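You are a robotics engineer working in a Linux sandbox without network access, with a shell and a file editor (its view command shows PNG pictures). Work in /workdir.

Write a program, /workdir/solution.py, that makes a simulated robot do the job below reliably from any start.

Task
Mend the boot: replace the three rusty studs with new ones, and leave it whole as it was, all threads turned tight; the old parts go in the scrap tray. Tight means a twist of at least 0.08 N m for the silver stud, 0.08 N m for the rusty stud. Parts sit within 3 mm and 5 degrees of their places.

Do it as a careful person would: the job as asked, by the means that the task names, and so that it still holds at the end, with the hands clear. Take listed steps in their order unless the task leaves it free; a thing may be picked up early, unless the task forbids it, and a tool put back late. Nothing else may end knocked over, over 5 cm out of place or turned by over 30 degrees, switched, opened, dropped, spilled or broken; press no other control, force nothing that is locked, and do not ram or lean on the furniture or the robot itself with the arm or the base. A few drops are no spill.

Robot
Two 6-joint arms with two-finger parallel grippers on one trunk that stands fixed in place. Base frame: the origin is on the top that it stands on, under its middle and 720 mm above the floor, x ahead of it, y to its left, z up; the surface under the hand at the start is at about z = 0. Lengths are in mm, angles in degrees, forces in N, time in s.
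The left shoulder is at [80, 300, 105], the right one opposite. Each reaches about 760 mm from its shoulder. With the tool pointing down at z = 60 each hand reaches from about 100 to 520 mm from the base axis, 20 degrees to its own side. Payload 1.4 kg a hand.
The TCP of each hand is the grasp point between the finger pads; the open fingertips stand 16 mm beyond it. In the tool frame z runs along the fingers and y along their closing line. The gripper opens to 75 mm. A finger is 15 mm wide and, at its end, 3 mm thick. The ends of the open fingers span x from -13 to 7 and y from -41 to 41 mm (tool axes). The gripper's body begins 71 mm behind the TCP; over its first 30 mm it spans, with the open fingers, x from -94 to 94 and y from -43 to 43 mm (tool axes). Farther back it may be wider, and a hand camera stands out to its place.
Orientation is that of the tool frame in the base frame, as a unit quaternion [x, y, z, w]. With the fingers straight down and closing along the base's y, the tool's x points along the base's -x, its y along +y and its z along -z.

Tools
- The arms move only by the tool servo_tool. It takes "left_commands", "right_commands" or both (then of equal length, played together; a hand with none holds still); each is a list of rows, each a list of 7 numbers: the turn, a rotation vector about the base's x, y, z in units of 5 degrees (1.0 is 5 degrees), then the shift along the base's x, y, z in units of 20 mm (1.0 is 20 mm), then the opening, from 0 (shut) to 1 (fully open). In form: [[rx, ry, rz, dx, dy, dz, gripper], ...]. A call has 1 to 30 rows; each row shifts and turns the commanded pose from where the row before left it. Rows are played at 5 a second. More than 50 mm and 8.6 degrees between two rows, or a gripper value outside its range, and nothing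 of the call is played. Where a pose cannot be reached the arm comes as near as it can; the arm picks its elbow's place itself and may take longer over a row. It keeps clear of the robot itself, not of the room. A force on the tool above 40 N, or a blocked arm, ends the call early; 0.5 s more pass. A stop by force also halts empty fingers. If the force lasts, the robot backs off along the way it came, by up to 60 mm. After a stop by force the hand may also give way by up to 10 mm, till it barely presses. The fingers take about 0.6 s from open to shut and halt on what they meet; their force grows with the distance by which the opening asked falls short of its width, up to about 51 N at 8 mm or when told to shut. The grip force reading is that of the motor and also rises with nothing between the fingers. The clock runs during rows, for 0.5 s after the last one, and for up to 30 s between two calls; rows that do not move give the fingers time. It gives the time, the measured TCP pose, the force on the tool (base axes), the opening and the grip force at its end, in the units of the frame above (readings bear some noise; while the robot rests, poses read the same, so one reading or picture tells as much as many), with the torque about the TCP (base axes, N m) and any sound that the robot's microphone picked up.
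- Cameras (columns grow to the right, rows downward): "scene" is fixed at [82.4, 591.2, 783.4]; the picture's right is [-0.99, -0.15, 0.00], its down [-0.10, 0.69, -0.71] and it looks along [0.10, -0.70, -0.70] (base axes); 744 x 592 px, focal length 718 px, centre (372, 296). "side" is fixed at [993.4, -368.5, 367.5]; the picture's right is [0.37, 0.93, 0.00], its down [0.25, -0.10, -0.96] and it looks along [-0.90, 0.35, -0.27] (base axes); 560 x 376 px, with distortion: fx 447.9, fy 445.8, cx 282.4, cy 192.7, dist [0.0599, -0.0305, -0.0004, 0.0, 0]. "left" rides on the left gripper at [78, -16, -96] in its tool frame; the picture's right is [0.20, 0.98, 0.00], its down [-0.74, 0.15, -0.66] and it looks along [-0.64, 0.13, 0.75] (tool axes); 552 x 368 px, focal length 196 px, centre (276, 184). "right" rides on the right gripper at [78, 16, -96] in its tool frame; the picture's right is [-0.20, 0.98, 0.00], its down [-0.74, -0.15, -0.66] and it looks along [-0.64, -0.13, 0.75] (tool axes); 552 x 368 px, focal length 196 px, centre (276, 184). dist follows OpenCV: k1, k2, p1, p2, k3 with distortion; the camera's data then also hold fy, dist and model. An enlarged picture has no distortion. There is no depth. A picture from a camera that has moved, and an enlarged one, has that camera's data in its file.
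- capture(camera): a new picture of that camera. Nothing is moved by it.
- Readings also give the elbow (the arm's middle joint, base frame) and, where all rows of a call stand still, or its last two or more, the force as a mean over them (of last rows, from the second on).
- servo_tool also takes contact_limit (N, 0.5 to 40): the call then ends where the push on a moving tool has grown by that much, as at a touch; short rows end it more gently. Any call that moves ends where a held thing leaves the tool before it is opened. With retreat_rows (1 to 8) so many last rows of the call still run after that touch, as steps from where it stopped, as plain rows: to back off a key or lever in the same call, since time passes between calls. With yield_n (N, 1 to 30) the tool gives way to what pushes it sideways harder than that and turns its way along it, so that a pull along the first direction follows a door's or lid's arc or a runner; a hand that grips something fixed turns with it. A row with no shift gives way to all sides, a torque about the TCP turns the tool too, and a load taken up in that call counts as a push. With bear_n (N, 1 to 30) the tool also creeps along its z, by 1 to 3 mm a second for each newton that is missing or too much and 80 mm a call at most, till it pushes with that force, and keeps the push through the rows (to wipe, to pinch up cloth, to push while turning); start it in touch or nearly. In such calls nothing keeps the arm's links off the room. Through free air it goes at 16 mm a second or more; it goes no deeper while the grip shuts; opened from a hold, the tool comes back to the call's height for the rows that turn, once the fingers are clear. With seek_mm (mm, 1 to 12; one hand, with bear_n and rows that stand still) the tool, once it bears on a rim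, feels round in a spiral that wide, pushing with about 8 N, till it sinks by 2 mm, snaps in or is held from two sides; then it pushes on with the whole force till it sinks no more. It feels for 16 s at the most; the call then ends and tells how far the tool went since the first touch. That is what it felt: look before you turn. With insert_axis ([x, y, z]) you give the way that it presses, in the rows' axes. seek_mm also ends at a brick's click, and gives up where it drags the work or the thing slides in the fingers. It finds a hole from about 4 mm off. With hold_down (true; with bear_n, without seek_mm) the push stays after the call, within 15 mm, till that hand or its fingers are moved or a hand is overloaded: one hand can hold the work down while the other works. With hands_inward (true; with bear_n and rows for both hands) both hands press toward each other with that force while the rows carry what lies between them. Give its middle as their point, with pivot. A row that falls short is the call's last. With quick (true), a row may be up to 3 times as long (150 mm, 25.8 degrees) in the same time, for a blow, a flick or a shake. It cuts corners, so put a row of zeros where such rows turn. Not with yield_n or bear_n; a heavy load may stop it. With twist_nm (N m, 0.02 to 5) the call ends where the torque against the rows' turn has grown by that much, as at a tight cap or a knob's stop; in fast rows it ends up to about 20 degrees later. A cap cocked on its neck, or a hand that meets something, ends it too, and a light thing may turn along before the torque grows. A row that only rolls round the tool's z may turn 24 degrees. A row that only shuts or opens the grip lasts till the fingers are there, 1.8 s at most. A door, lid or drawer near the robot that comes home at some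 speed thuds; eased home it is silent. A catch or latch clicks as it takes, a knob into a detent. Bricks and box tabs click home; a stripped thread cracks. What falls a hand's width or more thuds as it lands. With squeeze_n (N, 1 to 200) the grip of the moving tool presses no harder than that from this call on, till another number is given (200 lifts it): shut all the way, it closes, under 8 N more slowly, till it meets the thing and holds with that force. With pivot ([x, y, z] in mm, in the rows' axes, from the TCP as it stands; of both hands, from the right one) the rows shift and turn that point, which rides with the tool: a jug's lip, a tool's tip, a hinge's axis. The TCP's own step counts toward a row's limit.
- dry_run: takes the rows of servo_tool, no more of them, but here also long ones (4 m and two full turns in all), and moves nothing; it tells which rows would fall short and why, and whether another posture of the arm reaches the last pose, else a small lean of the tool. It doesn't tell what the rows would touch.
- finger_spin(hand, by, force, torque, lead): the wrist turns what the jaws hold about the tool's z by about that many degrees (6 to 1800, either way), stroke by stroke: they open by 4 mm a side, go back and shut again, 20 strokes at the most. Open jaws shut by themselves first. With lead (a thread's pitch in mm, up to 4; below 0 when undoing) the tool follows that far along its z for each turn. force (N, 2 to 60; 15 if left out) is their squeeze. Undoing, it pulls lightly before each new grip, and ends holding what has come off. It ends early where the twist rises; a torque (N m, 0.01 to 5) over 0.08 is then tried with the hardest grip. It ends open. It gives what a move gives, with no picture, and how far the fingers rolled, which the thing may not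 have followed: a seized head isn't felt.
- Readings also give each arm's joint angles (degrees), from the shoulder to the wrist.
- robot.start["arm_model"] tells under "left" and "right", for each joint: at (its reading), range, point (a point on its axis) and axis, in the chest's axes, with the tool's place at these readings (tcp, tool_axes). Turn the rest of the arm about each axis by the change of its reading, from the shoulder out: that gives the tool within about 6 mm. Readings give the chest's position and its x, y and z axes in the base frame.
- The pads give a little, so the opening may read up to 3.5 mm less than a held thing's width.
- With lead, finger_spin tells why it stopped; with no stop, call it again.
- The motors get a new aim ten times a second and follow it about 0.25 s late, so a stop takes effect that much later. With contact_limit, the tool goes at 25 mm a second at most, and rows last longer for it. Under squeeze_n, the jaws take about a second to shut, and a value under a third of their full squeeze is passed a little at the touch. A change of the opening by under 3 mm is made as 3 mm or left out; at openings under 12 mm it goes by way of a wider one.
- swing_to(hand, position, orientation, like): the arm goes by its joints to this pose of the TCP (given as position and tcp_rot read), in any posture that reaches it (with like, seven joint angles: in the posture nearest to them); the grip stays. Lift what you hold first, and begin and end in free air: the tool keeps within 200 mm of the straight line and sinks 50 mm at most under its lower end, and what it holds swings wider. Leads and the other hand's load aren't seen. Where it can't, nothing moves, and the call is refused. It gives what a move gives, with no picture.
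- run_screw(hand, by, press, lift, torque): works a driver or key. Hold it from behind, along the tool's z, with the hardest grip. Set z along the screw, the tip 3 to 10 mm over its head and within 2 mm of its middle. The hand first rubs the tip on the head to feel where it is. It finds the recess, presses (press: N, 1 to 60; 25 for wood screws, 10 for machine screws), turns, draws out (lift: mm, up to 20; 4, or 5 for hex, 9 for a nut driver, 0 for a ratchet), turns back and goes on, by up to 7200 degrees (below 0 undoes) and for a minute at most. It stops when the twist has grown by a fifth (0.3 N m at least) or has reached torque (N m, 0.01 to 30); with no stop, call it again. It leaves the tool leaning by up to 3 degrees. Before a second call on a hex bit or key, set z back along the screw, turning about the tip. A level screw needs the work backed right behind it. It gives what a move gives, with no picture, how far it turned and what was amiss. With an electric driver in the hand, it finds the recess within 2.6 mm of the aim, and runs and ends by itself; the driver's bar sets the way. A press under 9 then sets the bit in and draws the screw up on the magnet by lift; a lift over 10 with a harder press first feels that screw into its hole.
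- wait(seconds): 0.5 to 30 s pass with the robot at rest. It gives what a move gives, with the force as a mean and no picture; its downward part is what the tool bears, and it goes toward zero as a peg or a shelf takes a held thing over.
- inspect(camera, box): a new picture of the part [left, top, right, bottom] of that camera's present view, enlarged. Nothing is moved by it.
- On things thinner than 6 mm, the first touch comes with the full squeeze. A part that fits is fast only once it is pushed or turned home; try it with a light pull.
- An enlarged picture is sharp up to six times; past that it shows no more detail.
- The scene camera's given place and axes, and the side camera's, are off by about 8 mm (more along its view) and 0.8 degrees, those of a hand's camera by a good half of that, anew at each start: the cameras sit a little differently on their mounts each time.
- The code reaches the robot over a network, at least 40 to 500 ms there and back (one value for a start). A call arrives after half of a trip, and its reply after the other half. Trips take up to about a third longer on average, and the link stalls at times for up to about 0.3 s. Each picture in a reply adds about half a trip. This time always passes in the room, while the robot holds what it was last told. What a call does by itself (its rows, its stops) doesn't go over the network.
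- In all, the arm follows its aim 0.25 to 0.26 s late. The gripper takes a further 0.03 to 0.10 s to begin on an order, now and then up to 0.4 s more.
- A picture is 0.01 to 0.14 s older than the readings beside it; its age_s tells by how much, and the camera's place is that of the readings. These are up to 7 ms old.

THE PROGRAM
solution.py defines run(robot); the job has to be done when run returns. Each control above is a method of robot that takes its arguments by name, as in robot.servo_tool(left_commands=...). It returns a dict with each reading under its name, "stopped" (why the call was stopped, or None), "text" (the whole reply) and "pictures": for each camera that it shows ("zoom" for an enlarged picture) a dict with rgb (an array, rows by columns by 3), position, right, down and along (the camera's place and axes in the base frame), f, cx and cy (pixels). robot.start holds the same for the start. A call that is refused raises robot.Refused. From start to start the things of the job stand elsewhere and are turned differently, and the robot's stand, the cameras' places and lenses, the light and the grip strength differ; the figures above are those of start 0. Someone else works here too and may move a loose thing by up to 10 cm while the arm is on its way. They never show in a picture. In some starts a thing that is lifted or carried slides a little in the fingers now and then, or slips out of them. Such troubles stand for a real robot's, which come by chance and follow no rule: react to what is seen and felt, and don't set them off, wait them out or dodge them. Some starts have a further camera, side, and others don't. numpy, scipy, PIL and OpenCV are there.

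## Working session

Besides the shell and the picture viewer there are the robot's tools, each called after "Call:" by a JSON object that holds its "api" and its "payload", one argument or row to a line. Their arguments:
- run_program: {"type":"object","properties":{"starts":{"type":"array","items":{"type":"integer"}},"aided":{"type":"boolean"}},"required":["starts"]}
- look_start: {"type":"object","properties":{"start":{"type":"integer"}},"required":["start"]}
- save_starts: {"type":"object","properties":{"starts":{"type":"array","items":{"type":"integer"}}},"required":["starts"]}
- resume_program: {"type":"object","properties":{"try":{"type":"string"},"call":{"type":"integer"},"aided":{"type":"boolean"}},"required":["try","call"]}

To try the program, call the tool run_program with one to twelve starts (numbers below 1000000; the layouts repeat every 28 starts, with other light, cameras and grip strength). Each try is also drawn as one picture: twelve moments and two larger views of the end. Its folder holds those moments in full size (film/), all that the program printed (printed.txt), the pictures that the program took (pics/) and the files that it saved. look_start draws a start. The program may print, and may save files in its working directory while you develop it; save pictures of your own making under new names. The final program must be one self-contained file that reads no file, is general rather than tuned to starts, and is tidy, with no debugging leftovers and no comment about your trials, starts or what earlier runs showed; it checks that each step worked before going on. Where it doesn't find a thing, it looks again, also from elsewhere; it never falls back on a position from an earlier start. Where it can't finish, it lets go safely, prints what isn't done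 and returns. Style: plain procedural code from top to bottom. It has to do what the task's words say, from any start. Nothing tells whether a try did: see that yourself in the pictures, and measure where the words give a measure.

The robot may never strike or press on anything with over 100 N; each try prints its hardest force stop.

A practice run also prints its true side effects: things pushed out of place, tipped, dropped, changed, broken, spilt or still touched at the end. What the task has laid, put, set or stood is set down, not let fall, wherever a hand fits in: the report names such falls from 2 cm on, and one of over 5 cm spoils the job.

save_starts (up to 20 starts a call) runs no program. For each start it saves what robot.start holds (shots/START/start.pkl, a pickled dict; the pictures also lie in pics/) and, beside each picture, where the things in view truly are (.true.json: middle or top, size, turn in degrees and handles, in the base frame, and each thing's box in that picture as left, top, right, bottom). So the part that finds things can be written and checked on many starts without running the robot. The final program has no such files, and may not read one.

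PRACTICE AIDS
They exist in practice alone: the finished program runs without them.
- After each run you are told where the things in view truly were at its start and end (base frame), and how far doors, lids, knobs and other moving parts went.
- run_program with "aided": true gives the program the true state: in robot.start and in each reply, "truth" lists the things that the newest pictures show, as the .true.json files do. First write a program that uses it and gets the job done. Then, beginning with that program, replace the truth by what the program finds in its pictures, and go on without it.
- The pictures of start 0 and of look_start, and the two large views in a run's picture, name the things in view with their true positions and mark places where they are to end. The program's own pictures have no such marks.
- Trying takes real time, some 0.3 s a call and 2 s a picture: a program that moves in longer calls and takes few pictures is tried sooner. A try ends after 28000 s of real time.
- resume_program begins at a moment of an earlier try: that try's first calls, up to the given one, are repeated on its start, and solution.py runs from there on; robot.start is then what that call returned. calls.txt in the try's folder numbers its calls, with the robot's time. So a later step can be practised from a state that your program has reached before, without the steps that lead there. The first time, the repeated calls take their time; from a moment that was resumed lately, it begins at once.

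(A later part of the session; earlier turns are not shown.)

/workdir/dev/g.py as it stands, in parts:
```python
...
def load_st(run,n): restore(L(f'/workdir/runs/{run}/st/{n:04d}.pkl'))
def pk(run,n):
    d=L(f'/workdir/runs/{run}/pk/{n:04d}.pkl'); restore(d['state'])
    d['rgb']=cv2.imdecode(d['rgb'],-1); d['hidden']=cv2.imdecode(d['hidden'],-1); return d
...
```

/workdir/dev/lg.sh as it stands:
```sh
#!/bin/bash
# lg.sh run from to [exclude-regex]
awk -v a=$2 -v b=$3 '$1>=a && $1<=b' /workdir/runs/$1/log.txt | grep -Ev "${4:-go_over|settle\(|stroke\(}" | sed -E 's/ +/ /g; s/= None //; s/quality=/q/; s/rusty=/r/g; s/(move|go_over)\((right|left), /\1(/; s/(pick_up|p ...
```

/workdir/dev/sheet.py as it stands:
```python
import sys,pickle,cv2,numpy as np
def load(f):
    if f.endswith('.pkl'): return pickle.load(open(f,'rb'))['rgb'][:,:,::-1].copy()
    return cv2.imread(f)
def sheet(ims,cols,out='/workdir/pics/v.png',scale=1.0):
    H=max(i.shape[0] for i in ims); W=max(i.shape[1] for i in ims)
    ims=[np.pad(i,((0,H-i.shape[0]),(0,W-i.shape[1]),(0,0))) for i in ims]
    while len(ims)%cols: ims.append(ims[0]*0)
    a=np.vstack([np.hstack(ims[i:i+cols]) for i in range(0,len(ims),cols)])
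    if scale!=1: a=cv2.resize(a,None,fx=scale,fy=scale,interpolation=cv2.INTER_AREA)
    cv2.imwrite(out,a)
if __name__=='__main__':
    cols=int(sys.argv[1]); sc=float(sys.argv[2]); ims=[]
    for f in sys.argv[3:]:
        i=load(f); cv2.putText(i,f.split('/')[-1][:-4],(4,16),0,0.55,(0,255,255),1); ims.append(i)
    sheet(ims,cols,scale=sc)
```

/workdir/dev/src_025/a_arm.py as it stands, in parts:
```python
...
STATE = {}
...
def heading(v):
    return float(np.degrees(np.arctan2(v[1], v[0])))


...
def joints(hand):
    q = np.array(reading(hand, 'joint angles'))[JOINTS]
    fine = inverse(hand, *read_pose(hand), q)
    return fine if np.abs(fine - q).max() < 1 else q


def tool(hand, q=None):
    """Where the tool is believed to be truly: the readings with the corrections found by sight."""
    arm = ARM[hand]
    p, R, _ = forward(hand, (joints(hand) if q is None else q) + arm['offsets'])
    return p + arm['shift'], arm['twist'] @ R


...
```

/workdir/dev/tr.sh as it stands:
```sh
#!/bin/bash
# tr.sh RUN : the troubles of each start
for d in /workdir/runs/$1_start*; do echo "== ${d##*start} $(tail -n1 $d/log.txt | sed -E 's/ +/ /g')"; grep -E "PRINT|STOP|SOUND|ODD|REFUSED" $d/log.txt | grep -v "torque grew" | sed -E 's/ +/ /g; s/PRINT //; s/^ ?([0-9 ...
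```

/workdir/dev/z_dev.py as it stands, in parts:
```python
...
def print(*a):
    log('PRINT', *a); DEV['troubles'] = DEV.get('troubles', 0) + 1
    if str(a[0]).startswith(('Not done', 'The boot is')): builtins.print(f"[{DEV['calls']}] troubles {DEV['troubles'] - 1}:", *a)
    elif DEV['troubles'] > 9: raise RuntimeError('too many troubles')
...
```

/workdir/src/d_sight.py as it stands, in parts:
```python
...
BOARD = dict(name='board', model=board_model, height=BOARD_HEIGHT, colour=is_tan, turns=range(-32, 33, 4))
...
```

```bash
cd /workdir && W=170 dev/tr.sh 027; cat dev/z_dev.py; cat dev/g.py; cat dev/l.sh; cat dev/ed.py; ls runs/027_start76 | head -20
```

```text
== 69  833 1367 END real 2021 cpu 63
692 ODD ["right hand out of reach, approached as far as the arm can: row 2 (row 2: the arm would meet the robot's body; short by 16.0 mm and 0.0 degrees)"]
693 put_in: the right hand could not go where it was sent
833 The boot is mended.
== 70  996 1788 END real 2506 cpu 103
782 STOP stopped in row 1 (right hand): the held thing left the tool; the commanded pose is now the measured one
782 put_in: stopped in row 1 (right hand): the held thing left the tool; the commanded pose is now the measured one
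996 The boot is mended.
== 71  949 1651 END real 2367 cpu 77
410 put_in: the fingers did not get round a stud
949 The boot is mended.
== 72 1038 1705 END real 2553 cpu 166
104 take_out: the old stud did not come out
354 STOP stopped in row 1 (right hand): the held thing left the tool; the commanded pose is now the measured one
354 put_in: stopped in row 1 (right hand): the held thing left the tool; the commanded pose is now the measured one
786 put_in: the stud did not find its hole
787 STOP stopped in row 8 (right hand): the held thing left the tool; the commanded pose is now the measured one
787 put_in: stopped in row 8 (right hand): the held thing left the tool; the commanded pose is now the measured one
852 STOP stopped in row 5 (right hand): the held thing left the tool; the commanded pose is now the measured one
852 put_in: stopped in row 5 (right hand): the held thing left the tool; the commanded pose is now the measured one
896 STOP stopped in row 6 (right hand): the held thing left the tool; the commanded pose is now the measured one
896 put_in: stopped in row 6 (right hand): the held thing left the tool; the commanded pose is now the measured one
1038 The boot is mended.
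== 73 1092 1968 END real 2684 cpu 58
634 STOP stopped in row 2 (right hand): the held thing left the tool; the commanded pose is now the measured one
634 put_in: stopped in row 2 (right hand): the held thing left the tool; the commanded pose is now the measured one
1092 The boot is mended.
== 74 1061 1658 END real 2356 cpu 59
1061 The boot is mended.
== 75  864 1556 END real 2222 cpu 72
377 ODD ["right hand out of reach, approached as far as the arm can: row 24 (row 24: the arm would meet the robot's body; short by 7.0 mm and 1.0 degrees)"]
378 put_in: the right hand could not go where it was sent
864 The boot is mended.
== 76  668 1009 END real 1483 cpu 102
91 take_out: the old stud did not come out
510 STOP stopped in row 1 (right hand): the held thing left the tool; the commanded pose is now the measured one
510 put_in: stopped in row 1 (right hand): the held thing left the tool; the commanded pose is now the measured one
553 STOP stopped in row 2 (right hand): the arm was blocked; the commanded pose is now the measured one
553 ODD ['stopped in row 2 (right hand): the arm was blocked; the commanded pose is now the measured one']
553 put_in: stopped in row 2 (right hand): the arm was blocked; the commanded pose is now the measured one
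597 STOP stopped in row 4 (right hand): the arm was blocked; the commanded pose is now the measured one
597 ODD ['stopped in row 4 (right hand): the arm was blocked; the commanded pose is now the measured one']
597 put_in: stopped in row 4 (right hand): the arm was blocked; the commanded pose is now the measured one
609 put_in: there is no room to grip a stud
   also 621 632 644 656 668
== 77  917 1735 END real 2342 cpu 61
917 The boot is mended.
== 84  778 1548 END real 2169 cpu 56
542 put_in: the stud did not find its hole
778 The boot is mended.
== 85 1020 1610 END real 2342 cpu 76
226 take_out: the old stud did not come out
241 STOP stopped in row 13 (left hand): the held thing left the tool; the commanded pose is now the measured one
241 take_out: stopped in row 13 (left hand): the held thing left the tool; the commanded pose is now the measured one
808 put_in: the stud has turned in the fingers
843 put_in: the boot is not where it was seen
1020 The boot is mended.
== 89 1722 2504 END real 3754 cpu 896
355 put_in: a stud is not where it was seen
675 STOP stopped in row 2 (right hand): the held thing left the tool; the commanded pose is now the measured one
675 put_in: stopped in row 2 (right hand): the held thing left the tool; the commanded pose is now the measured one
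726 put_in: a stud is not where it was seen
871 put_in: no loose new stud is to be seen
   also 1015 1165
1258 ODD ["right hand out of reach, approached as far as the arm can: row 11 (row 11: the arm would meet the robot's body; short by 13.0 mm and 2.0 degrees)"]
1259 put_in: the right hand could not go where it was sent
1410 put_in: no loose new stud is to be seen
   also 1572 1722


# ======== development only ========
import pickle, builtins, time, os, functools, traceback
np.set_printoptions(precision=1, suppress=True, linewidth=220)
DEV = dict(calls=0, depth=0, truth={}, t0=time.time())
def log(*a):
    with open('log.txt', 'a') as f:
        builtins.print(f"{DEV['calls']:4d} {STATE.get('reading', {}).get('time', 0):6.0f}", ' ' * DEV['depth'], *a, file=f)
def print(*a):
    log('PRINT', *a); DEV['troubles'] = DEV.get('troubles', 0) + 1
    if str(a[0]).startswith(('Not done', 'The boot is')): builtins.print(f"[{DEV['calls']}] troubles {DEV['troubles'] - 1}:", *a)
    elif DEV['troubles'] > 9: raise RuntimeError('too many troubles')
def _plain(x):
    if isinstance(x, dict): return {k: _plain(v) for k, v in x.items() if k not in ('robot', 'reading') and not (isinstance(k, tuple) and k[0] == 'gradient')}
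    if callable(x): return ('FUNC', x.__name__)
    return x
def _live(x):
    if isinstance(x, dict): return {k: _live(v) for k, v in x.items()}
    if isinstance(x, tuple) and len(x) == 2 and isinstance(x[0], str) and x[0] == 'FUNC': return globals()[x[1]]
    return x
def snapshot():
    return dict(_plain(dict(STATE=STATE, ARM=ARM, BOOT=BOOT, BOARD=BOARD, TRAY=TRAY)), reading={k: v for k, v in STATE['reading'].items() if k not in ('pictures', 'arm_model')})
def save_state():
    os.makedirs('st', exist_ok=True); pickle.dump(snapshot(), open(f"st/{DEV['calls']:04d}.pkl", 'wb'))
def load_state(robot, run, n):
    d = pickle.load(open(f'/workdir/runs/{run}/st/{n:04d}.pkl', 'rb'))
    for name in ('STATE', 'ARM', 'BOOT', 'BOARD', 'TRAY'): globals()[name].update(_live(d[name]))
    STATE.update(robot=robot, reading=d['reading']); DEV['calls'] = n
def brief(x):
    if isinstance(x, dict):
        if 'rgb' in x: return 'pic'
        if 'name' in x: return x['name']
        if 'greatest' in x and DEV.get('plan') is x: return 'plan'
        if 'greatest' in x: DEV['plan'] = x
        return '{' + ' '.join(f'{k}={brief(v)}' for k, v in x.items() if k not in ('neighbours',)) + '}'
    if isinstance(x, np.ndarray) and x.shape == (3, 3): return f'<y{heading(x[:, 1]) - 90:.0f} z{np.round(x[:, 2], 2).tolist()}>'.replace(', ', ',')
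    if isinstance(x, np.ndarray): return str(np.round(x, 1).tolist()).replace(', ', ',') if x.size < 13 else f'arr{x.shape}'
    if isinstance(x, (list, tuple)): return '(' + ', '.join(brief(v) for v in x) + ')' if len(x) < 9 else f'list{len(x)}'
    if isinstance(x, (float, np.floating)): return f'{x:.2f}'
    return getattr(x, '__name__', str(x))
def show(h, tag=''):
    r = STATE['reading']; p, R = tool(h)
    return f"{tag} {h[0]} {brief(p)} {brief(R)} F{r[h + '_force']} Tz{r[h + '_wrist_torque'][2]} w{r[h + '_grip_width']} g{r[h + '_finger_force']} {r.get('stopped') or ''}"
def true_stud(p):
    T = [t for t in DEV['truth'].get('now', []) if t['name'].endswith(' stud')]
    if not T: return ''
    t = min(T, key=lambda t: np.linalg.norm(np.array(t['centre']) - p))
    if np.linalg.norm(np.array(t['centre']) - p) > 30: return 'TRUE none'
    return f"TRUE {t['name'][:-5]} {t['centre']} yaw{t['yaw']} tilt{t['tilt']} z{t['foot_top_z']}"
_call = call
def call(name, **k):
    try: r = _call(name, **k)
    except Trouble:
        log('REFUSED', name); raise
    DEV['calls'] += 1
    if r.get('truth'): DEV['truth']['now'] = r['truth']
    if r.get('stopped'): log('STOP', r['stopped'][:150])
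    snd = [s for s in r.get('text', '').split('\n') if 'sound' in s.lower() or 'heard' in s.lower()]
    if snd: log('SOUND', snd)
    odd = [s[:200] for s in r.get('text', '').split('\n') if 'reach' in s or 'blocked' in s]
    if odd and name == 'servo_tool': log('ODD', odd)
    return r
_look = look
def look(hand, *a, **k):
    pic = _look(hand, *a, **k); os.makedirs('pk', exist_ok=True)
    d = _plain(pic); d['rgb'] = cv2.imencode('.png', pic['rgb'])[1]; d['hidden'] = cv2.imencode('.png', pic['hidden'])[1]
    pickle.dump(dict(d, hand=hand, state=snapshot(), truth=DEV['truth'].get('now')), open(f"pk/{DEV['calls']:04d}.pkl", 'wb'))
    return pic
def trace(name, enter=False, after=None, save=False):
    if name not in globals(): return
    f = globals()[name]
    @functools.wraps(f)
    def g(*a, **k):
        head = f"{name}({', '.join(brief(x) for x in a)})"
        if save: save_state()
        if enter: log('>', head); DEV['depth'] += 1
        t = time.process_time()
        try: r = f(*a, **k)
        finally:
            if enter: DEV['depth'] -= 1
        t = time.process_time() - t
        if not enter or r is not None: log(('< ' + name) if enter else head, '=', brief(r), after(r, *a) if after else '', f'cpu{t:.0f}' if t > 1.5 and not enter else '')
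        return r
    globals()[name] = g
for _n in 'get_bearings take_out gather_scrap put_in clear_hands unscrew screw_in stand_in_hole draw_out put_in_tray pick_up lay_down find_loose'.split(): trace(_n, True, save=True)
for _n in 'view_tray begin_strokes holds_twist find set_down'.split(): trace(_n, True)
for _n in 'calibrate_camera plan_grip plan_laying plan_standing'.split(): trace(_n)
trace('spot', after=lambda r, t, pic: brief(t['p']))
trace('lying_stud', after=lambda r, *a: true_stud(r['p']))
trace('seated_stud', after=lambda r, h, k, o: true_stud(seat(k, 6)))
trace('measure_held', after=lambda r: brief(STATE['held']) + ' world ' + brief(held_pose()) + true_stud(held_pose()[0]))
trace('comes_out', after=lambda r, k: show('right', '->'))
trace('roll', after=lambda r, plan, *a: show(plan['hand'], '->'))
for _n in 'go_over move shut settle'.split(): trace(_n, after=lambda r, h, *a: show(h, '->'))
trace('stroke', after=lambda r, plan, *a: 'out%.2f ' % plan['out'] + true_stud(seat(plan['k'], 6)))
_refind = refind
def refind(picture):
    r = _refind(picture)
    if r[3] is not None: log('refind q%.2f' % r[2], 'd', brief(r[0] - BOOT['p']), brief(rotvec(r[1] @ BOOT['R'].T)))
    return r
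_spot_cup = spot_cups
def spot_cups(picture):
    n = brief(STATE['cups']); _spot_cup(picture)
    if n != brief(STATE['cups']): log('cups', brief(STATE['cups']))
_run = run
def run(robot):
    try: main(robot)
    except Exception:
        log(traceback.format_exc()); builtins.print(DEV['calls'], traceback.format_exc()[-200:])
    save_state(); log('END real', round(time.time() - DEV['t0']), 'cpu', round(time.process_time()))
main = _run
import sys,glob,json,pickle,time; sys.path.insert(0,'/workdir/dev')
from sheet import sheet
for f in sorted(glob.glob('/workdir/src/[a-y]_*.py')): exec(compile(open(f).read(), f, 'exec'))
np.set_printoptions(precision=2, suppress=True, linewidth=200)
def L(f): return pickle.load(open(f,'rb'))
def truth(s):
    T={}
    for f in glob.glob(f'/workdir/shots/{s}/pics/*.true.json'):
        d=json.load(open(f)); d=d if isinstance(d,list) else d.get('things',d)
        for t in d:
            if 'centre' in t: T[(t['name'],tuple(t['centre']))]=t
    return list(T.values())
def setup(s):
    STATE['reading']=L(f'/workdir/shots/{s}/start.pkl')
    for h in ARM: set_up_arm(h)
    T=truth(s)
    for thing,name in ((BOOT,'football boot'),(BOARD,'stud board'),(TRAY,'scrap tray')):
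        t=([t for t in T if t['name']==name] or [dict(centre=[900,900],yaw=0)])[0]; thing.update(p=np.r_[t['centre'][:2],thing['height']],R=spin(t['yaw']))
    STATE.update(held=None,seats=['rusty','silver','silver','rusty','rusty','silver'],cups=[],failed=[],spread=FIRST_SPREAD.copy())
    return T
def draw(pic, E, im=None, col=(0, 255, 0), k=1):
    if im is None:
        im = (255 * (pic['rgb'][:, :, ::-1] / 255.) ** 0.75).astype(np.uint8)
        if k != 1: im = cv2.resize(im, None, fx=k, fy=k, interpolation=cv2.INTER_CUBIC)
    for u in project(pic, E[:, :3]) * k: cv2.circle(im, (int(u[0]), int(u[1])), 1 if k > 1 else 0, col, -1)
    return im
def _live(x):
    if isinstance(x, dict): return {k: _live(v) for k, v in x.items()}
    if isinstance(x, tuple) and len(x) == 2 and isinstance(x[0], str) and x[0] == 'FUNC': return globals().get(x[1])
    return x
def restore(d):
    for name in ('STATE', 'ARM', 'BOOT', 'BOARD', 'TRAY'): globals()[name].update(_live(d[name]))
    STATE['reading']=d['reading']; STATE.setdefault('failed',[])
def load_st(run,n): restore(L(f'/workdir/runs/{run}/st/{n:04d}.pkl'))
def pk(run,n):
    d=L(f'/workdir/runs/{run}/pk/{n:04d}.pkl'); restore(d['state'])
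    d['rgb']=cv2.imdecode(d['rgb'],-1); d['hidden']=cv2.imdecode(d['hidden'],-1); return d
def pks(run): return sorted(int(f[-8:-4]) for f in glob.glob(f'/workdir/runs/{run}/pk/*.pkl'))
def bgr(pic,text=''):
    im=(255 * (pic['rgb'][:, :, ::-1] / 255.) ** 0.75).astype(np.uint8); cv2.putText(im,str(text),(4,16),0,0.55,(0,255,255),1); return im
S19 = (2, 8, 9, 10, 12, 15, 16, 21, 23, 26)
#!/bin/bash
# l.sh RUN from to [exclude]  (compact)
W=400 /workdir/dev/lg.sh $1 $2 $3 "${4:-settle\(|stroke\(|roll\(|refind|spot\(|cups}" | sed -E 's/^ ?([0-9]+) [0-9]+/\1/; s/ g[0-9.]+ $//; s/ Tz[^ ]+//; s/, /,/g; s/-0([],])/0\1/g; s/\.0([],])/\1/g; s/> (pick_up|set_down)\(.*/> \1/' | cut -c1-${W:-200}
def sub(f, a, b, n=1):
    s = open(f).read(); assert s.count(a) >= 1, (f, a); open(f, 'w').write(s.replace(a, b) if n == 0 else s.replace(a, b, n))
def cut(f, a, b, new):
    s = open(f).read(); i = s.index(a); j = s.index(b, i) if b else len(s); open(f, 'w').write(s[:i] + new + s[j:])
A, B, C, D, E, F, G, H, I = ['/workdir/src/' + n + '.py' for n in 'a_arm b_edges c_models d_sight e_ways f_finding g_turning h_carrying i_job'.split()]
calls.txt
film
film.png
log.txt
pics
pk
printed.txt
solution.py
st
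```

```bash
cd /workdir && W=230 dev/l.sh 027_start76 478 612 "stroke\(|roll\(|refind|spot\(|cups"
```

```text
479 settle(left,[199,141.5,120.8],<y22 z[0.1,0.04,-0.99]>,[0,0,13],1.30,2) -> l [197.6,141.4,133.6] <y23 z[0.1,0.04,-0.99]> F[-0.5,1.3,-0.7] w31.2
480 shut(left,20) = 16.00 -> l [197.9,141.2,133.9] <y23 z[0.1,0.04,-0.99]> F[1.4,-0.7,0.2] w16.0
481 STOP stopped in row 18 (left hand): the torque grew by the amount asked; the commanded pose is now the measured one
481 > holds_twist(plan)
484 settle(left,[199.2,141.5,120.7],<y27 z[0.09,0.05,-0.99]>,[0,0,13],1.30,2) -> l [198.8,141,133.5] <y27 z[0.1,0.04,-0.99]> F[-0.4,0,-0.1] w31.2
485 shut(left,19) = 16.30 -> l [199.2,142.1,133.3] <y28 z[0.1,0.05,-0.99]> F[1.9,-0.1,1] w16.3
489 < holds_twist = True 
491 move([197.9,141.1,156.9],<y17 z[0.1,0.03,-0.99]>) -> l [198.4,142.2,156.4] <y17 z[0.1,0.04,-0.99]> F[-0.5,1.2,-2.4] w30.8
493 seated_stud(left,0,0.00) = {out=0.69 flats=81.83} TRUE silver [198,143,120] yaw-157.0 tilt0 z[108,133] 
493 > put_in(3)
493 > find_loose()
494 go_over([248.4,431.9,181],<y35 z[0,0,-1]>) -> l [247.6,432.9,179.8] <y35 z[0.04,0.03,-1]> F[-1.4,-1.6,-1.4] w30.8
495 go_over([200,-300,181],<y0 z[0,0,-1]>) -> r [198.2,-299.3,181.3] <y-0 z[0.14,0,-0.99]> F[0,-0.8,1] w29.3
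497 lying_stud = {p=[242,-645.6,9.9] R=<y-230 z[-0.36,0.56,0.74]> q0.23 high=0.41 rFalse} TRUE none cpu2
498 lying_stud = {p=[203.7,-209.7,7.3] R=<y-210 z[-0.86,0.5,-0.05]> q0.46 high=-1.40 rFalse} TRUE silver [202,-202,9] yaw-119.0 tilt90 z[0,17] 
499 go_over([186.7,-220.3,181],<y32 z[0,0,-1]>) -> r [184.8,-220.4,180] <y32 z[0.08,0.05,-1]> F[-1.1,-0.5,-1.1] w29.3
501 lying_stud = {p=[200.9,-204.3,9.2] R=<y-209 z[-0.87,0.49,0]> q0.54 high=0.74 rFalse} TRUE silver [202,-202,9] yaw-119.0 tilt90 z[0,17] 
501 < find_loose = {p=[200.9,-204.3,9.2] R=<y-209 z[-0.87,0.49,0]> q0.54 high=0.74 rFalse drift=[0,0,0.7]} 
501 > pick_up
501 plan_grip = ([193.5,-200.2,18.5],<y-209 z[0.54,-0.3,-0.79]>,31.00) 
503 go_over([193.5,-200.2,58.5],<y-209 z[0.54,-0.3,-0.79]>) -> r [192.9,-200.3,56] <y-209 z[0.53,-0.29,-0.8]> F[-0.5,1,2] w29.3
504 lying_stud = {p=[199,-211.4,15.5] R=<y-210 z[-0.87,0.5,-0.01]> q0.49 high=7.00 rFalse} TRUE silver [202,-202,9] yaw-119.0 tilt90 z[0,17] 
504 plan_grip = ([191.6,-207.2,24.8],<y-210 z[0.53,-0.3,-0.79]>,31.00) 
505 move([191.6,-207.2,44.8],<y-210 z[0.53,-0.3,-0.79]>) -> r [191.2,-206.8,43.7] <y-210 z[0.53,-0.3,-0.79]> F[1.8,-0.6,1.2] w29.3
506 lying_stud = {p=[198.2,-210.3,16.8] R=<y-209 z[-0.87,0.49,0]> q0.50 high=8.33 rFalse} TRUE silver [202,-202,9] yaw-119.0 tilt90 z[0,17] 
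506 plan_grip = ([190.8,-206.2,26.1],<y-209 z[0.54,-0.3,-0.79]>,31.00) 
508 move([190.8,-206.2,40.1],<y-209 z[0.54,-0.3,-0.79]>) -> r [191.3,-205.9,39.5] <y-209 z[0.54,-0.31,-0.78]> F[1.8,1.7,1.1] w29.3
508 settle(right,[197.8,-210.1,29.8],<y-209 z[0.54,-0.3,-0.79]>,[0,0,13],1.30,3) -> r [191.3,-205.9,39.5] <y-209 z[0.54,-0.31,-0.78]> F[1.8,1.7,1.1] w29.3
509 move([190.8,-206.2,26.1],<y-209 z[0.54,-0.3,-0.79]>) -> r [191.1,-207.1,25.8] <y-209 z[0.54,-0.31,-0.78]> F[-0.7,1.7,-1] w29.3
510 STOP stopped in row 1 (right hand): the held thing left the tool; the commanded pose is now the measured one
510 PRINT put_in: stopped in row 1 (right hand): the held thing left the tool; the commanded pose is now the measured one
511 > put_in(3)
511 > find_loose()
512 go_over([200,-300,181],<y0 z[0,0,-1]>) -> r [200.1,-300.8,179.3] <y-0 z[0.14,0,-0.99]> F[-0.9,-0.1,-2.4] w31.2
514 lying_stud = {p=[236.1,-625.3,16.9] R=<y-230 z[-0.37,0.56,0.75]> q0.23 high=7.41 rFalse} TRUE none 
515 lying_stud = {p=[206.3,-210.1,9.4] R=<y-210 z[-0.87,0.5,-0.05]> q0.49 high=0.71 rFalse} TRUE silver [205,-207,9] yaw-118.0 tilt90 z[0,17] 
516 go_over([189.2,-220.6,181],<y32 z[0,0,-1]>) -> r [190.2,-220,180.1] <y31 z[0.09,0.05,-0.99]> F[-1.2,-1,-1.4] w31.2
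518 lying_stud = {p=[203.5,-208.9,9] R=<y-209 z[-0.88,0.48,-0.01]> q0.51 high=0.39 rFalse} TRUE silver [205,-207,9] yaw-118.0 tilt90 z[0,17] 
518 < find_loose = {p=[203.5,-208.9,9] R=<y-209 z[-0.88,0.48,-0.01]> q0.51 high=0.39 rFalse drift=[0,0,0.4]} 
518 > pick_up
518 plan_grip = ([202.6,-208.4,19.9],<y-209 z[0,0,-1]>,31) 
520 go_over([202.6,-208.4,59.9],<y-209 z[0,0,-1]>) -> r [204.5,-206,61.3] <y-208 z[-0.01,0,-1]> F[-0.5,-0.5,2] w31.2
521 lying_stud = {p=[202.1,-211.9,7.1] R=<y-209 z[-0.87,0.48,0]> q0.52 high=-1.46 rFalse} TRUE silver [205,-207,9] yaw-118.0 tilt90 z[0,17] 
521 plan_grip = ([201.2,-211.4,18],<y-209 z[0,0,-1]>,31) 
522 move([201.2,-211.4,38],<y-209 z[0,0,-1]>) -> r [201.1,-212.2,37.5] <y-209 z[-0.01,0,-1]> F[0.1,0.5,1] w31.2
523 lying_stud = {p=[202.4,-213.2,8.8] R=<y-210 z[-0.86,0.5,-0.02]> q0.49 high=0.27 rFalse} TRUE silver [205,-207,9] yaw-118.0 tilt90 z[0,17] 
523 plan_grip = ([201.6,-212.7,19.8],<y-210 z[0,0,-1]>,31) 
525 move([201.6,-212.7,33.8],<y-210 z[0,0,-1]>) -> r [200.4,-213.1,32.6] <y-210 z[-0.01,-0.01,-1]> F[-0.5,-0.2,0.7] w31.2
526 settle(right,[201.6,-212.7,20.8],<y-210 z[0,0,-1]>,[0,0,13],1.30,3) -> r [202.4,-213,33.5] <y-210 z[0,0,-1]> F[-0.5,0.4,-1.4] w31.2
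527 move([201.6,-212.7,19.8],<y-210 z[0,0,-1]>) -> r [201.1,-211.8,19.1] <y-211 z[-0.01,0,-1]> F[0.3,-1.1,0.9] w31.2
528 shut(right,25) = 18.60 -> r [200.4,-212.6,17.2] <y-211 z[-0.01,-0.01,-1]> F[1.8,-0.5,0.6] w18.6
529 move([200.4,-212.6,41.2],<y-210 z[0,0,-1]>) -> r [200.4,-212.4,40.2] <y-210 z[0,0,-1]> F[0.3,-0.2,-1.6] w18.6
530 measure_held() = pic ([0.3,0.2,9],<y0 z[-1,-0.01,0]>) world ([200.5,-212.7,31.2],<y-211 z[-0.86,0.51,0]>)TRUE silver [204,-207,31] yaw-120.0 tilt90 z[23,40] 
530 plan_standing(3) 
530 > lay_down()
531 go_over([197.9,-324.3,181],<y-10 z[0,0,-1]>) -> r [196,-323.9,179.3] <y-10 z[0.13,-0.03,-0.99]> F[-0.9,0.7,-1.4] w18.6
533 measure_held() = pic ([-0.2,0.1,9.7],<y0 z[-1,0,0.01]>) world ([197.5,-324,169.7],<y-11 z[0.98,-0.18,0.13]>)TRUE silver [202,-322,171] yaw80.0 tilt84 z[161,181] 
533 plan_laying(list13,([98.8,-544.8,13],[239.8,-625.8,13],[95.8,-516.3,13],[410.8,-64.8,13],[241.3,-556.8,13],[226.3,-315.3,13],[311.8,-550.8,13],[376.3,-268.8,13])) = ([261.4,-283,36.4],<y-235 z[-0.04,0.05,-1]>) 
534 go_over([261.4,-283,71.4],<y-235 z[-0.04,0.05,-1]>) -> r [263.1,-282.1,72] <y-235 z[-0.05,0.05,-1]> F[-0.2,-0.3,1.8] w18.6
534 > set_down
535 move([261.4,-283,44.4],<y-235 z[-0.04,0.05,-1]>) -> r [261.4,-283.3,43.4] <y-235 z[-0.05,0.05,-1]> F[-0.1,0.2,0.6] w18.6
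536 move([261.4,-283,39.4],<y-235 z[-0.04,0.05,-1]>) -> r [261,-282.7,37.8] <y-235 z[-0.04,0.05,-1]> F[-0.3,0.3,0.4] w18.6
537 move([261.4,-283,35.9],<y-235 z[-0.04,0.05,-1]>) -> r [261.3,-283.6,34.5] <y-235 z[-0.04,0.05,-1]> F[-0.3,0.1,4.3] w18.6
538 move([261.4,-283,32.4],<y-235 z[-0.04,0.05,-1]>) -> r [261.3,-282.8,34.7] <y-235 z[-0.03,0.05,-1]> F[1.5,-0.3,4.2] w18.6
539 move([261.4,-283,28.9],<y-235 z[-0.04,0.05,-1]>) -> r [261.5,-283.3,34.2] <y-235 z[-0.03,0.05,-1]> F[-1.8,1.6,13.4] w18.6
540 move([261.5,-283.3,33.2],<y-235 z[-0.04,0.05,-1]>) -> r [261.3,-283,34.2] <y-235 z[-0.03,0.05,-1]> F[-1.8,0.5,7.1] w18.6
542 move([260.6,-283.5,58],<y-235 z[-0.05,0.05,-1]>) -> r [259.6,-283.8,56.6] <y-235 z[-0.05,0.05,-1]> F[-0.8,0.2,-2.1] w29.6
542 < set_down = ([260.8,-282.4,24.5],<y-235 z[-0.57,0.82,0.05]>) 
543 lying_stud = {p=[261,-282.8,25.4] R=<y-236 z[-0.56,0.83,0.01]> q0.56 high=-1.15 rFalse} TRUE silver [265,-276,27] yaw-144.0 tilt90 z[18,35] 
543 < lay_down = {p=[261,-282.8,25.4] R=<y-236 z[-0.56,0.83,0.01]> rFalse laid=True q0.56 high=-1.15 drift=[0,0,-1.2]} 
543 > pick_up
543 plan_grip = ([256,-275.5,34.3],<y-236 z[0.36,-0.53,-0.77]>,31.00) 
545 go_over([256,-275.5,74.3],<y-236 z[0.36,-0.53,-0.77]>) -> r [255.6,-274,72.9] <y-236 z[0.36,-0.52,-0.77]> F[0.3,-0.4,1] w29.6
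546 lying_stud = {p=[260.1,-284.4,27.7] R=<y-234 z[-0.59,0.81,-0.01]> q0.55 high=1.11 rFalse} TRUE silver [265,-276,27] yaw-144.0 tilt90 z[18,35] 
546 plan_grip = ([255,-277.3,36.6],<y-234 z[0.38,-0.52,-0.77]>,31.00) 
547 move([255,-277.3,56.6],<y-234 z[0.38,-0.52,-0.77]>) -> r [254.4,-276.3,55.7] <y-234 z[0.37,-0.52,-0.77]> F[0.9,-0.3,1.9] w29.6
548 lying_stud = {p=[259.8,-284.1,26.5] R=<y-233 z[-0.61,0.79,-0.05]> q0.52 high=-0.18 rFalse} TRUE silver [265,-276,27] yaw-144.0 tilt90 z[18,35] 
548 plan_grip = ([254.4,-277.1,35.5],<y-233 z[0.39,-0.51,-0.77]>,31.00) 
550 move([254.4,-277.1,49.5],<y-233 z[0.39,-0.51,-0.77]>) -> r [255.3,-276.2,49.8] <y-233 z[0.39,-0.5,-0.77]> F[1.9,1.4,0.4] w29.6
551 settle(right,[259.5,-283.8,39.5],<y-233 z[0.39,-0.51,-0.77]>,[0,0,13],1.30,3) -> r [254.3,-276.9,49.8] <y-233 z[0.39,-0.51,-0.77]> F[0.4,-1.3,-0.1] w29.6
552 move([254.4,-277.1,35.5],<y-233 z[0.39,-0.51,-0.77]>) -> r [255.9,-274.6,37.2] <y-233 z[0.4,-0.5,-0.77]> F[0.7,-2.4,2.4] w29.6
553 STOP stopped in row 2 (right hand): the arm was blocked; the commanded pose is now the measured one
553 ODD ['stopped in row 2 (right hand): the arm was blocked; the commanded pose is now the measured one']
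553 PRINT put_in: stopped in row 2 (right hand): the arm was blocked; the commanded pose is now the measured one
554 > put_in(3)
554 > find_loose()
555 go_over([200,-300,181],<y0 z[0,0,-1]>) -> r [199.4,-302.6,181.6] <y1 z[0.13,-0.02,-0.99]> F[0.6,1.2,-0.3] w31.5
557 lying_stud = {p=[237.3,-624.2,17] R=<y-227 z[-0.41,0.5,0.76]> q0.21 high=7.43 rFalse} TRUE none cpu2
558 lying_stud = {p=[98.8,-537.7,9] R=<y-90 z[0,-0.93,-0.37]> q0.14 high=-0.77 rFalse} TRUE none 
559 lying_stud = {p=[418.7,-53.5,8.5] R=<y-131 z[-0.42,-0.61,0.67]> q0.20 high=-0.86 rFalse} TRUE none cpu2
560 lying_stud = {p=[266.2,-278.9,27.3] R=<y-234 z[-0.58,0.81,-0.03]> q0.52 high=0.65 rFalse} TRUE silver [267,-275,27] yaw-143.0 tilt90 z[18,35] 
561 go_over([246.3,-280.9,181],<y6 z[0,0,-1]>) -> r [245.4,-281.4,181.1] <y5 z[0.05,0,-1]> F[-2,-0.4,-1.7] w31.5
563 lying_stud = {p=[265.5,-277.8,26.9] R=<y-233 z[-0.6,0.8,-0.02]> q0.50 high=0.32 rFalse} TRUE silver [267,-275,27] yaw-143.0 tilt90 z[18,35] 
563 < find_loose = {p=[265.5,-277.8,26.9] R=<y-233 z[-0.6,0.8,-0.02]> q0.50 high=0.32 rFalse drift=[0,0,0.3]} 
563 > pick_up
563 plan_grip = ([263.4,-275,38.7],<y-53 z[0.12,-0.17,-0.98]>,31) 
565 go_over([263.4,-275,78.7],<y-53 z[0.12,-0.17,-0.98]>) -> r [265.5,-273.6,78.7] <y-53 z[0.13,-0.16,-0.98]> F[0.8,1.1,1.5] w31.5
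566 lying_stud = {p=[264.3,-279.7,25.2] R=<y-233 z[-0.6,0.8,-0.04]> q0.64 high=-1.45 rFalse} TRUE silver [267,-275,27] yaw-143.0 tilt90 z[18,35] 
566 plan_grip = ([262.2,-276.9,36.9],<y-53 z[0.12,-0.17,-0.98]>,31) 
567 move([262.2,-276.9,56.9],<y-53 z[0.12,-0.17,-0.98]>) -> r [262.6,-276.4,56.6] <y-53 z[0.12,-0.16,-0.98]> F[-0.4,0.9,1] w31.5
568 lying_stud = {p=[263.8,-280.2,24.9] R=<y-233 z[-0.6,0.8,-0.05]> q0.67 high=-1.79 rFalse} TRUE silver [267,-275,27] yaw-143.0 tilt90 z[18,35] 
568 plan_grip = ([261.7,-277.4,36.6],<y-53 z[0.12,-0.17,-0.98]>,31) 
570 move([261.7,-277.4,50.6],<y-53 z[0.12,-0.17,-0.98]>) -> r [261.3,-277.6,50.6] <y-54 z[0.12,-0.17,-0.98]> F[1.5,0.1,0.3] w31.5
570 settle(right,[263.3,-279.6,37.9],<y-53 z[0.12,-0.17,-0.98]>,[0,0,13],1.30,3) -> r [261.3,-277.6,50.6] <y-54 z[0.12,-0.17,-0.98]> F[1.5,0.1,0.3] w31.5
571 move([261.7,-277.4,36.6],<y-53 z[0.12,-0.17,-0.98]>) -> r [260.8,-276.6,35.6] <y-53 z[0.12,-0.17,-0.98]> F[0.2,-0.2,0.5] w31.5
572 shut(right,25) = 18.20 -> r [260.5,-277.9,34.7] <y-53 z[0.12,-0.17,-0.98]> F[0.5,0.2,2.7] w18.2
573 move([260.5,-277.9,58.7],<y-53 z[0.12,-0.17,-0.98]>) -> r [260.1,-277.7,58.2] <y-53 z[0.12,-0.17,-0.98]> F[0.6,0.4,-2.1] w18.2
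574 measure_held() = pic ([-1.4,0.1,10.7],<y-180 z[0.98,-0.01,-0.18]>) world ([262.3,-280.5,48],<y-233 z[-0.61,0.8,-0.02]>)TRUE silver [266,-275,50] yaw-143.0 tilt90 z[41,58] 
574 plan_standing(3) 
574 > lay_down()
575 go_over([197.9,-324.3,181],<y-10 z[0,0,-1]>) -> r [195.9,-325.4,180.9] <y-10 z[0.13,-0.03,-0.99]> F[1,1.2,0.8] w18.2
577 measure_held() = pic ([-1.4,0.1,10.6],<y-180 z[0.98,-0.01,-0.18]>) world ([198.7,-325.8,170.6],<y-190 z[-0.99,0.17,0.04]>)TRUE silver [200,-323,172] yaw-99.0 tilt86 z[163,182] 
577 plan_laying(list13,([241.1,-625.8,13],[98.6,-546.3,13],[95.6,-516.3,13],[410.6,-64.8,13],[226.1,-313.8,13],[241.1,-556.8,13],[311.6,-550.8,13])) = ([259.1,-231.2,37.1],<y-30 z[0.11,-0.06,-0.99]>) 
578 go_over([259.1,-231.2,72.1],<y-30 z[0.11,-0.06,-0.99]>) -> r [259,-231.1,72] <y-30 z[0.11,-0.06,-0.99]> F[1.8,0.2,0.4] w18.2
578 > set_down
579 move([259.1,-231.2,45.1],<y-30 z[0.11,-0.06,-0.99]>) -> r [259.1,-231.3,45.2] <y-30 z[0.11,-0.07,-0.99]> F[2.6,0,0.9] w18.2
580 move([259.1,-231.2,40.1],<y-30 z[0.11,-0.06,-0.99]>) -> r [258.8,-231.1,40.3] <y-30 z[0.12,-0.06,-0.99]> F[0.9,0.2,2.2] w18.2
581 move([259.1,-231.2,36.6],<y-30 z[0.11,-0.06,-0.99]>) -> r [259.6,-230.8,36.9] <y-30 z[0.11,-0.06,-0.99]> F[-0.1,-0.7,0.9] w18.2
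582 move([259.1,-231.2,33.1],<y-30 z[0.11,-0.06,-0.99]>) -> r [259.1,-231.8,35] <y-30 z[0.11,-0.06,-0.99]> F[0.7,-0.1,3.8] w18.2
583 move([259.1,-231.2,29.6],<y-30 z[0.11,-0.06,-0.99]>) -> r [258.9,-231.1,34.9] <y-30 z[0.12,-0.06,-0.99]> F[1.2,-1.2,9.1] w18.2
584 move([258.9,-231.1,33.9],<y-30 z[0.11,-0.06,-0.99]>) -> r [259.1,-231.2,35.2] <y-30 z[0.11,-0.06,-0.99]> F[-0.2,-0.8,2.7] w18.2
586 move([259,-231.3,60.8],<y-30 z[0.11,-0.06,-0.99]>) -> r [258.3,-231.6,60.9] <y-30 z[0.12,-0.06,-0.99]> F[-0.1,-0.6,-0.9] w29.3
586 < set_down = ([261.5,-232.4,24.8],<y-210 z[-0.87,0.49,0.05]>) 
587 lying_stud = {p=[261.8,-232,25.8] R=<y-211 z[-0.86,0.51,-0.05]> q0.70 high=-0.91 rFalse} TRUE silver [265,-228,27] yaw-119.0 tilt90 z[18,35] 
587 < lay_down = {p=[261.8,-232,25.8] R=<y-211 z[-0.86,0.51,-0.05]> rFalse laid=True q0.70 high=-0.91 drift=[0,0,-0.9]} 
587 > pick_up
587 plan_grip = ([253.4,-227,33.8],<y-211 z[0.62,-0.37,-0.69]>,31.00) 
589 go_over([253.4,-227,73.8],<y-211 z[0.62,-0.37,-0.69]>) -> r [253.3,-226.3,73.6] <y-211 z[0.61,-0.36,-0.7]> F[-0.5,0.3,1.9] w29.3
590 lying_stud = {p=[262.2,-235.8,25.5] R=<y-209 z[-0.87,0.49,-0.05]> q0.61 high=-1.21 rFalse} TRUE silver [265,-228,27] yaw-119.0 tilt90 z[18,35] 
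590 plan_grip = ([253.7,-231.1,33.5],<y-209 z[0.63,-0.35,-0.69]>,31.00) 
591 move([253.7,-231.1,53.5],<y-209 z[0.63,-0.35,-0.69]>) -> r [253.2,-231.4,52.9] <y-209 z[0.62,-0.35,-0.7]> F[0.1,1.3,0.8] w29.3
592 lying_stud = {p=[261.6,-236.8,25.8] R=<y-209 z[-0.87,0.48,-0.06]> q0.60 high=-0.96 rFalse} TRUE silver [265,-228,27] yaw-119.0 tilt90 z[18,35] 
592 plan_grip = ([253.1,-232.2,33.7],<y-209 z[0.63,-0.35,-0.69]>,31.00) 
594 move([253.1,-232.2,47.7],<y-209 z[0.63,-0.35,-0.69]>) -> r [253.5,-231.3,49.6] <y-209 z[0.63,-0.35,-0.69]> F[-1,-1.9,1.9] w29.3
596 settle(right,[261.3,-236.7,38.7],<y-209 z[0.63,-0.35,-0.69]>,[0,0,13],1.30,3) -> r [253.6,-231.5,48.6] <y-209 z[0.63,-0.34,-0.69]> F[0.5,1.3,0.7] w29.3
597 STOP stopped in row 4 (right hand): the arm was blocked; the commanded pose is now the measured one
597 ODD ['stopped in row 4 (right hand): the arm was blocked; the commanded pose is now the measured one']
597 PRINT put_in: stopped in row 4 (right hand): the arm was blocked; the commanded pose is now the measured one
597 > put_in(3)
597 > find_loose()
598 go_over([200,-300,181],<y0 z[0,0,-1]>) -> r [201.2,-300.9,179.5] <y-0 z[0.12,-0.01,-0.99]> F[-1.2,0.8,-0.7] w29.3
600 lying_stud = {p=[236.1,-622.5,18.4] R=<y-229 z[-0.38,0.56,0.73]> q0.23 high=8.99 rFalse} TRUE none cpu2
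601 lying_stud = {p=[98.9,-523.7,14.8] R=<y-132 z[-0.08,-0.5,-0.86]> q0.17 high=1.28 rFalse} TRUE none 
602 lying_stud = {p=[420.2,-55.6,0.9] R=<y-208 z[-0.79,0.44,-0.42]> q0.20 high=-9.41 rFalse} TRUE none cpu2
603 lying_stud = {p=[224.9,-312.4,17.6] R=<y-26 z[0.9,-0.44,0.01]> q0.65 high=1.07 rFalse} TRUE silver [229,-312,17] yaw65.0 tilt90 z[8,25] 
604 go_over([205,-310.9,181],<y-4 z[0,0,-1]>) -> r [204.5,-311.2,179.5] <y-5 z[0.1,-0.01,-0.99]> F[-0.9,1,-1.1] w29.3
606 lying_stud = {p=[225,-312.9,18] R=<y-26 z[0.9,-0.43,0.01]> q0.64 high=1.46 rFalse} TRUE silver [229,-312,17] yaw65.0 tilt90 z[8,25] 
606 < find_loose = {p=[225,-312.9,18] R=<y-26 z[0.9,-0.43,0.01]> q0.64 high=1.46 rFalse drift=[0,0,1.5]} 
606 > pick_up
606 plan_grip = ([228.4,-313.3,29.9],<y4 z[-0.21,-0.02,-0.98]>,35) 
608 go_over([228.4,-313.3,69.9],<y4 z[-0.21,-0.02,-0.98]>) -> r [229.2,-312.9,69.4] <y4 z[-0.2,-0.01,-0.98]> F[0.1,0.3,2.2] w35.3
609 lying_stud = {p=[220.1,-313.8,16.3] R=<y-26 z[0.9,-0.44,0.01]> q0.68 high=7.71 rFalse} TRUE silver [229,-312,17] yaw65.0 tilt90 z[8,25] 
609 PRINT put_in: there is no room to grip a stud
609 > put_in(3)
609 > find_loose()
610 go_over([200,-300,181],<y0 z[0,0,-1]>) -> r [200.8,-300.9,181.2] <y-0 z[0.13,0,-0.99]> F[1.2,-0.1,0.7] w35.3
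612 lying_stud = {p=[238.7,-624.8,16.5] R=<y-229 z[-0.37,0.55,0.74]> q0.24 high=7.00 rFalse} TRUE none cpu2
```

```bash
cd /workdir/dev && cat > t66.py <<'E'
from g import *
for n in (510,511,553,554,597):
    try: load_st('027_start76',n)
    except Exception as e: print(n,'no'); continue
    r=STATE['reading']; print(n, r.get('text','')[:900].replace('\n',' | '))
    print(tool('right')[0], joints('right'))
d=pk('027_start76',609)
for t in d['truth']: print(t['name'],t.get('centre'),t.get('yaw'),t.get('size'))
print(BOARD['p'],heading(BOARD['R'][:,0]))
E
python t66.py; sed -n '550,556p;595,599p' ../runs/027_start76/calls.txt | cut -c1-260; cat ../runs/027_start76/printed.txt | tail -5
```

```text
510 no
511 time: 812.0 | left_position: [243.8, 441.5, 181.2] | left_tcp_rot: [-0.267, 0.963, 0.031, 0.009] | left_force: [-0.2, 0.0, 0.1] | left_mean force: [0.03, -0.33, 0.15] | left_wrist_torque: [-0.01, 0.0, -0.01] | left_grip_width: 30.8 | left_finger_force: 0.1 | left_joint angles: [-34.6, 0.0, 0.0, 91.5, 86.3, 93.1, -3.7] | left_elbow: [75.9, 311.0, 368.9] | right_position: [194.1, -206.1, 31.5] | right_tcp_rot: [0.912, -0.241, 0.324, 0.07] | right_force: [-1.0, 0.7, -0.7] | right_mean force: [-0.05, 0.18, 0.36] | right_wrist_torque: [0.01, -0.04, 0.01] | right_grip_width: 31.2 | right_finger_force: 0.1 | right_joint angles: [85.7, -6.9, 0.0, 150.8, 53.3, 125.2, -59.1] | right_elbow: [59.0, -312.0, 366.8] | right joints allow a turn about the tool's z of: [40.0, 0.0] | chest position: [0.0, 0.1, 104.9] | chest axes: [[1.0, 0.0, 0.0], [0.0, 1.0, 0.0], [0.0, 0.0, 1.0]]
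[ 196.67 -210.06   34.21] [ 85.77  -7.   150.88  53.37 125.22 -59.1 ]
553 no
554 time: 868.3 | left_position: [243.7, 441.6, 181.1] | left_tcp_rot: [-0.267, 0.963, 0.031, 0.008] | left_force: [0.7, -0.8, 0.1] | left_mean force: [0.03, 0.05, 0.17] | left_wrist_torque: [0.02, -0.03, -0.03] | left_grip_width: 30.8 | left_finger_force: 0.2 | left_joint angles: [-34.7, 0.0, 0.0, 91.5, 86.3, 93.1, -3.7] | left_elbow: [75.9, 311.0, 368.9] | right_position: [256.6, -271.9, 36.3] | right_tcp_rot: [0.838, -0.439, 0.298, 0.128] | right_force: [-0.2, 0.1, 0.1] | right_mean force: [0.24, -0.06, -0.13] | right_wrist_torque: [-0.01, -0.02, -0.01] | right_grip_width: 31.5 | right_finger_force: 0.0 | right_joint angles: [50.4, -7.1, 0.0, 148.3, 47.4, 127.0, -71.6] | right_elbow: [52.0, -309.8, 366.9] | right joints allow a turn about the tool's z of: [210.0, -40.0] | chest position: [0.0, 0.1, 104.9] | chest axes: [[1.0, 0.0, 0.0], [0.0, 1.0, 0.0], [0.0, 0.0, 1.0]] | stops so far: 1
[ 256.09 -276.75   37.73] [ 50.33  -7.06 148.18  47.49 127.   -71.48]
597 time: 922.5 | left_position: [243.7, 441.6, 181.1] | left_tcp_rot: [-0.267, 0.963, 0.031, 0.008] | left_force: [-0.1, 1.1, -1.2] | left_wrist_torque: [0.01, 0.02, -0.01] | left_grip_width: 30.8 | left_finger_force: 0.1 | left_joint angles: [-34.7, 0.0, 0.0, 91.5, 86.3, 93.1, -3.7] | left_elbow: [75.9, 311.0, 368.9] | right_position: [252.5, -228.1, 42.7] | right_tcp_rot: [0.893, -0.246, 0.369, 0.073] | right_force: [0.7, 0.4, -0.5] | right_wrist_torque: [-0.01, 0.04, 0.02] | right_grip_width: 29.3 | right_finger_force: 0.0 | right_joint angles: [66.2, -13.2, 0.0, 155.3, 40.6, 134.1, -81.8] | right_elbow: [44.0, -336.9, 362.1] | right joints allow a turn about the tool's z of: [230.0, -30.0] | the right forearm leant on something, up to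 18 N | chest position: [0.0, 0.1, 104.9] | chest axes: [[1.0, 0.0, 0.0], [0.0, 1.0, 0.0], [0.0, 0.0, 1.0]] | stops so far: 2 | stopped in row 4 (right hand): the arm was blocked; the commanded pose 
[ 253.24 -232.69   43.71] [ 66.19 -13.23 155.39  40.55 134.14 -81.9 ]
football boot [210.0, 44.0, 57.0] -96.0 [265.0, 110.0, 114.0]
silver stud [229.0, -312.0, 17.0] 65.0 [20.0, 17.0, 25.0]
silver stud [241.0, 140.0, 120.0] -96.0 [20.0, 17.0, 25.0]
silver stud [178.0, 23.0, 120.0] -96.0 [20.0, 17.0, 25.0]
silver stud [265.0, -228.0, 27.0] -119.0 [20.0, 17.0, 25.0]
silver stud [198.0, 144.0, 120.0] -157.0 [20.0, 17.0, 25.0]
silver stud [228.0, -39.0, 120.0] -96.0 [20.0, 17.0, 25.0]
rusty stud [374.0, -259.0, 21.0] -36.0 [20.0, 17.0, 25.0]
rusty stud [354.0, -222.0, 24.0] 127.0 [20.0, 17.0, 25.0]
rusty stud [387.0, -213.0, 21.0] 64.0 [20.0, 17.0, 25.0]
scrap tray None -90.0 [144.0, 104.0]
stud board [335.0, -255.0, 9.0] -90.0 [200.0, 220.0, 18.0]
scrap tray [375.0, -255.0, 19.0] -90.0 [150.0, 110.0, 22.0]
cream brush cup [310.0, -470.0, 48.0] -90.0 [76.0, 74.0, 95.0]
black right sandal [416.0, 360.0, 40.0] 136.0 [270.0, 108.0, 79.0]
sponge [450.0, -510.0, 16.0] None None
[ 332.63 -258.67    8.  ] -91.0995046504866
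550 863.6 s servo_tool
551 864.5 s servo_tool
552 865.9 s servo_tool
553 867.1 s servo_tool
554 868.3 s servo_tool
555 872.4 s servo_tool
556 872.5 s capture
595 920.2 s servo_tool
596 921.1 s servo_tool
597 922.5 s servo_tool
598 926.9 s servo_tool
599 927.0 s capture
668 on.py", line 1690, in print
    elif DEV['troubles'] > 9: raise RuntimeError('too many troubles')
                              ^^^^^^^^^^^^^^^^^^^^^^^^^^^^^^^^^^^^^^^
RuntimeError: too many troubles
```

```bash
cd /workdir && ls runs/027_start76/film runs/027_start76/pics | head -40; python - <<'E'
import pickle,glob
for f in sorted(glob.glob('runs/02[4-7]_start*/st/*.pkl')):
    t=pickle.load(open(f,'rb'))['reading'].get('text','')
    for s in t.split('\n'):
        if 'leant' in s or 'lean' in s: print(f,s)
E
```

```text
runs/027_start76/film:
00_0s.png
01_38s.png
02_77s.png
03_118s.png
04_176s.png
05_246s.png
06_314s.png
07_440s.png
08_612s.png
09_761s.png
10_892s.png
11_1009s.png

runs/027_start76/pics:
000_left.json
000_left.png
000_right.json
000_right.png
000_scene.json
000_scene.png
000_side.json
000_side.png
001_zoom.json
001_zoom.png
002_zoom.json
002_zoom.png
003_scene.json
003_scene.png
007_right.json
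007_right.png
009_right.json
009_right.png
012_right.json
012_right.png
013_right.json
013_right.png
017_left.json
017_left.png
021_left.json
runs/025_start60/st/0540.pkl the right forearm leant on something, up to 31 N
runs/027_start76/st/0597.pkl the right forearm leant on something, up to 18 N
```

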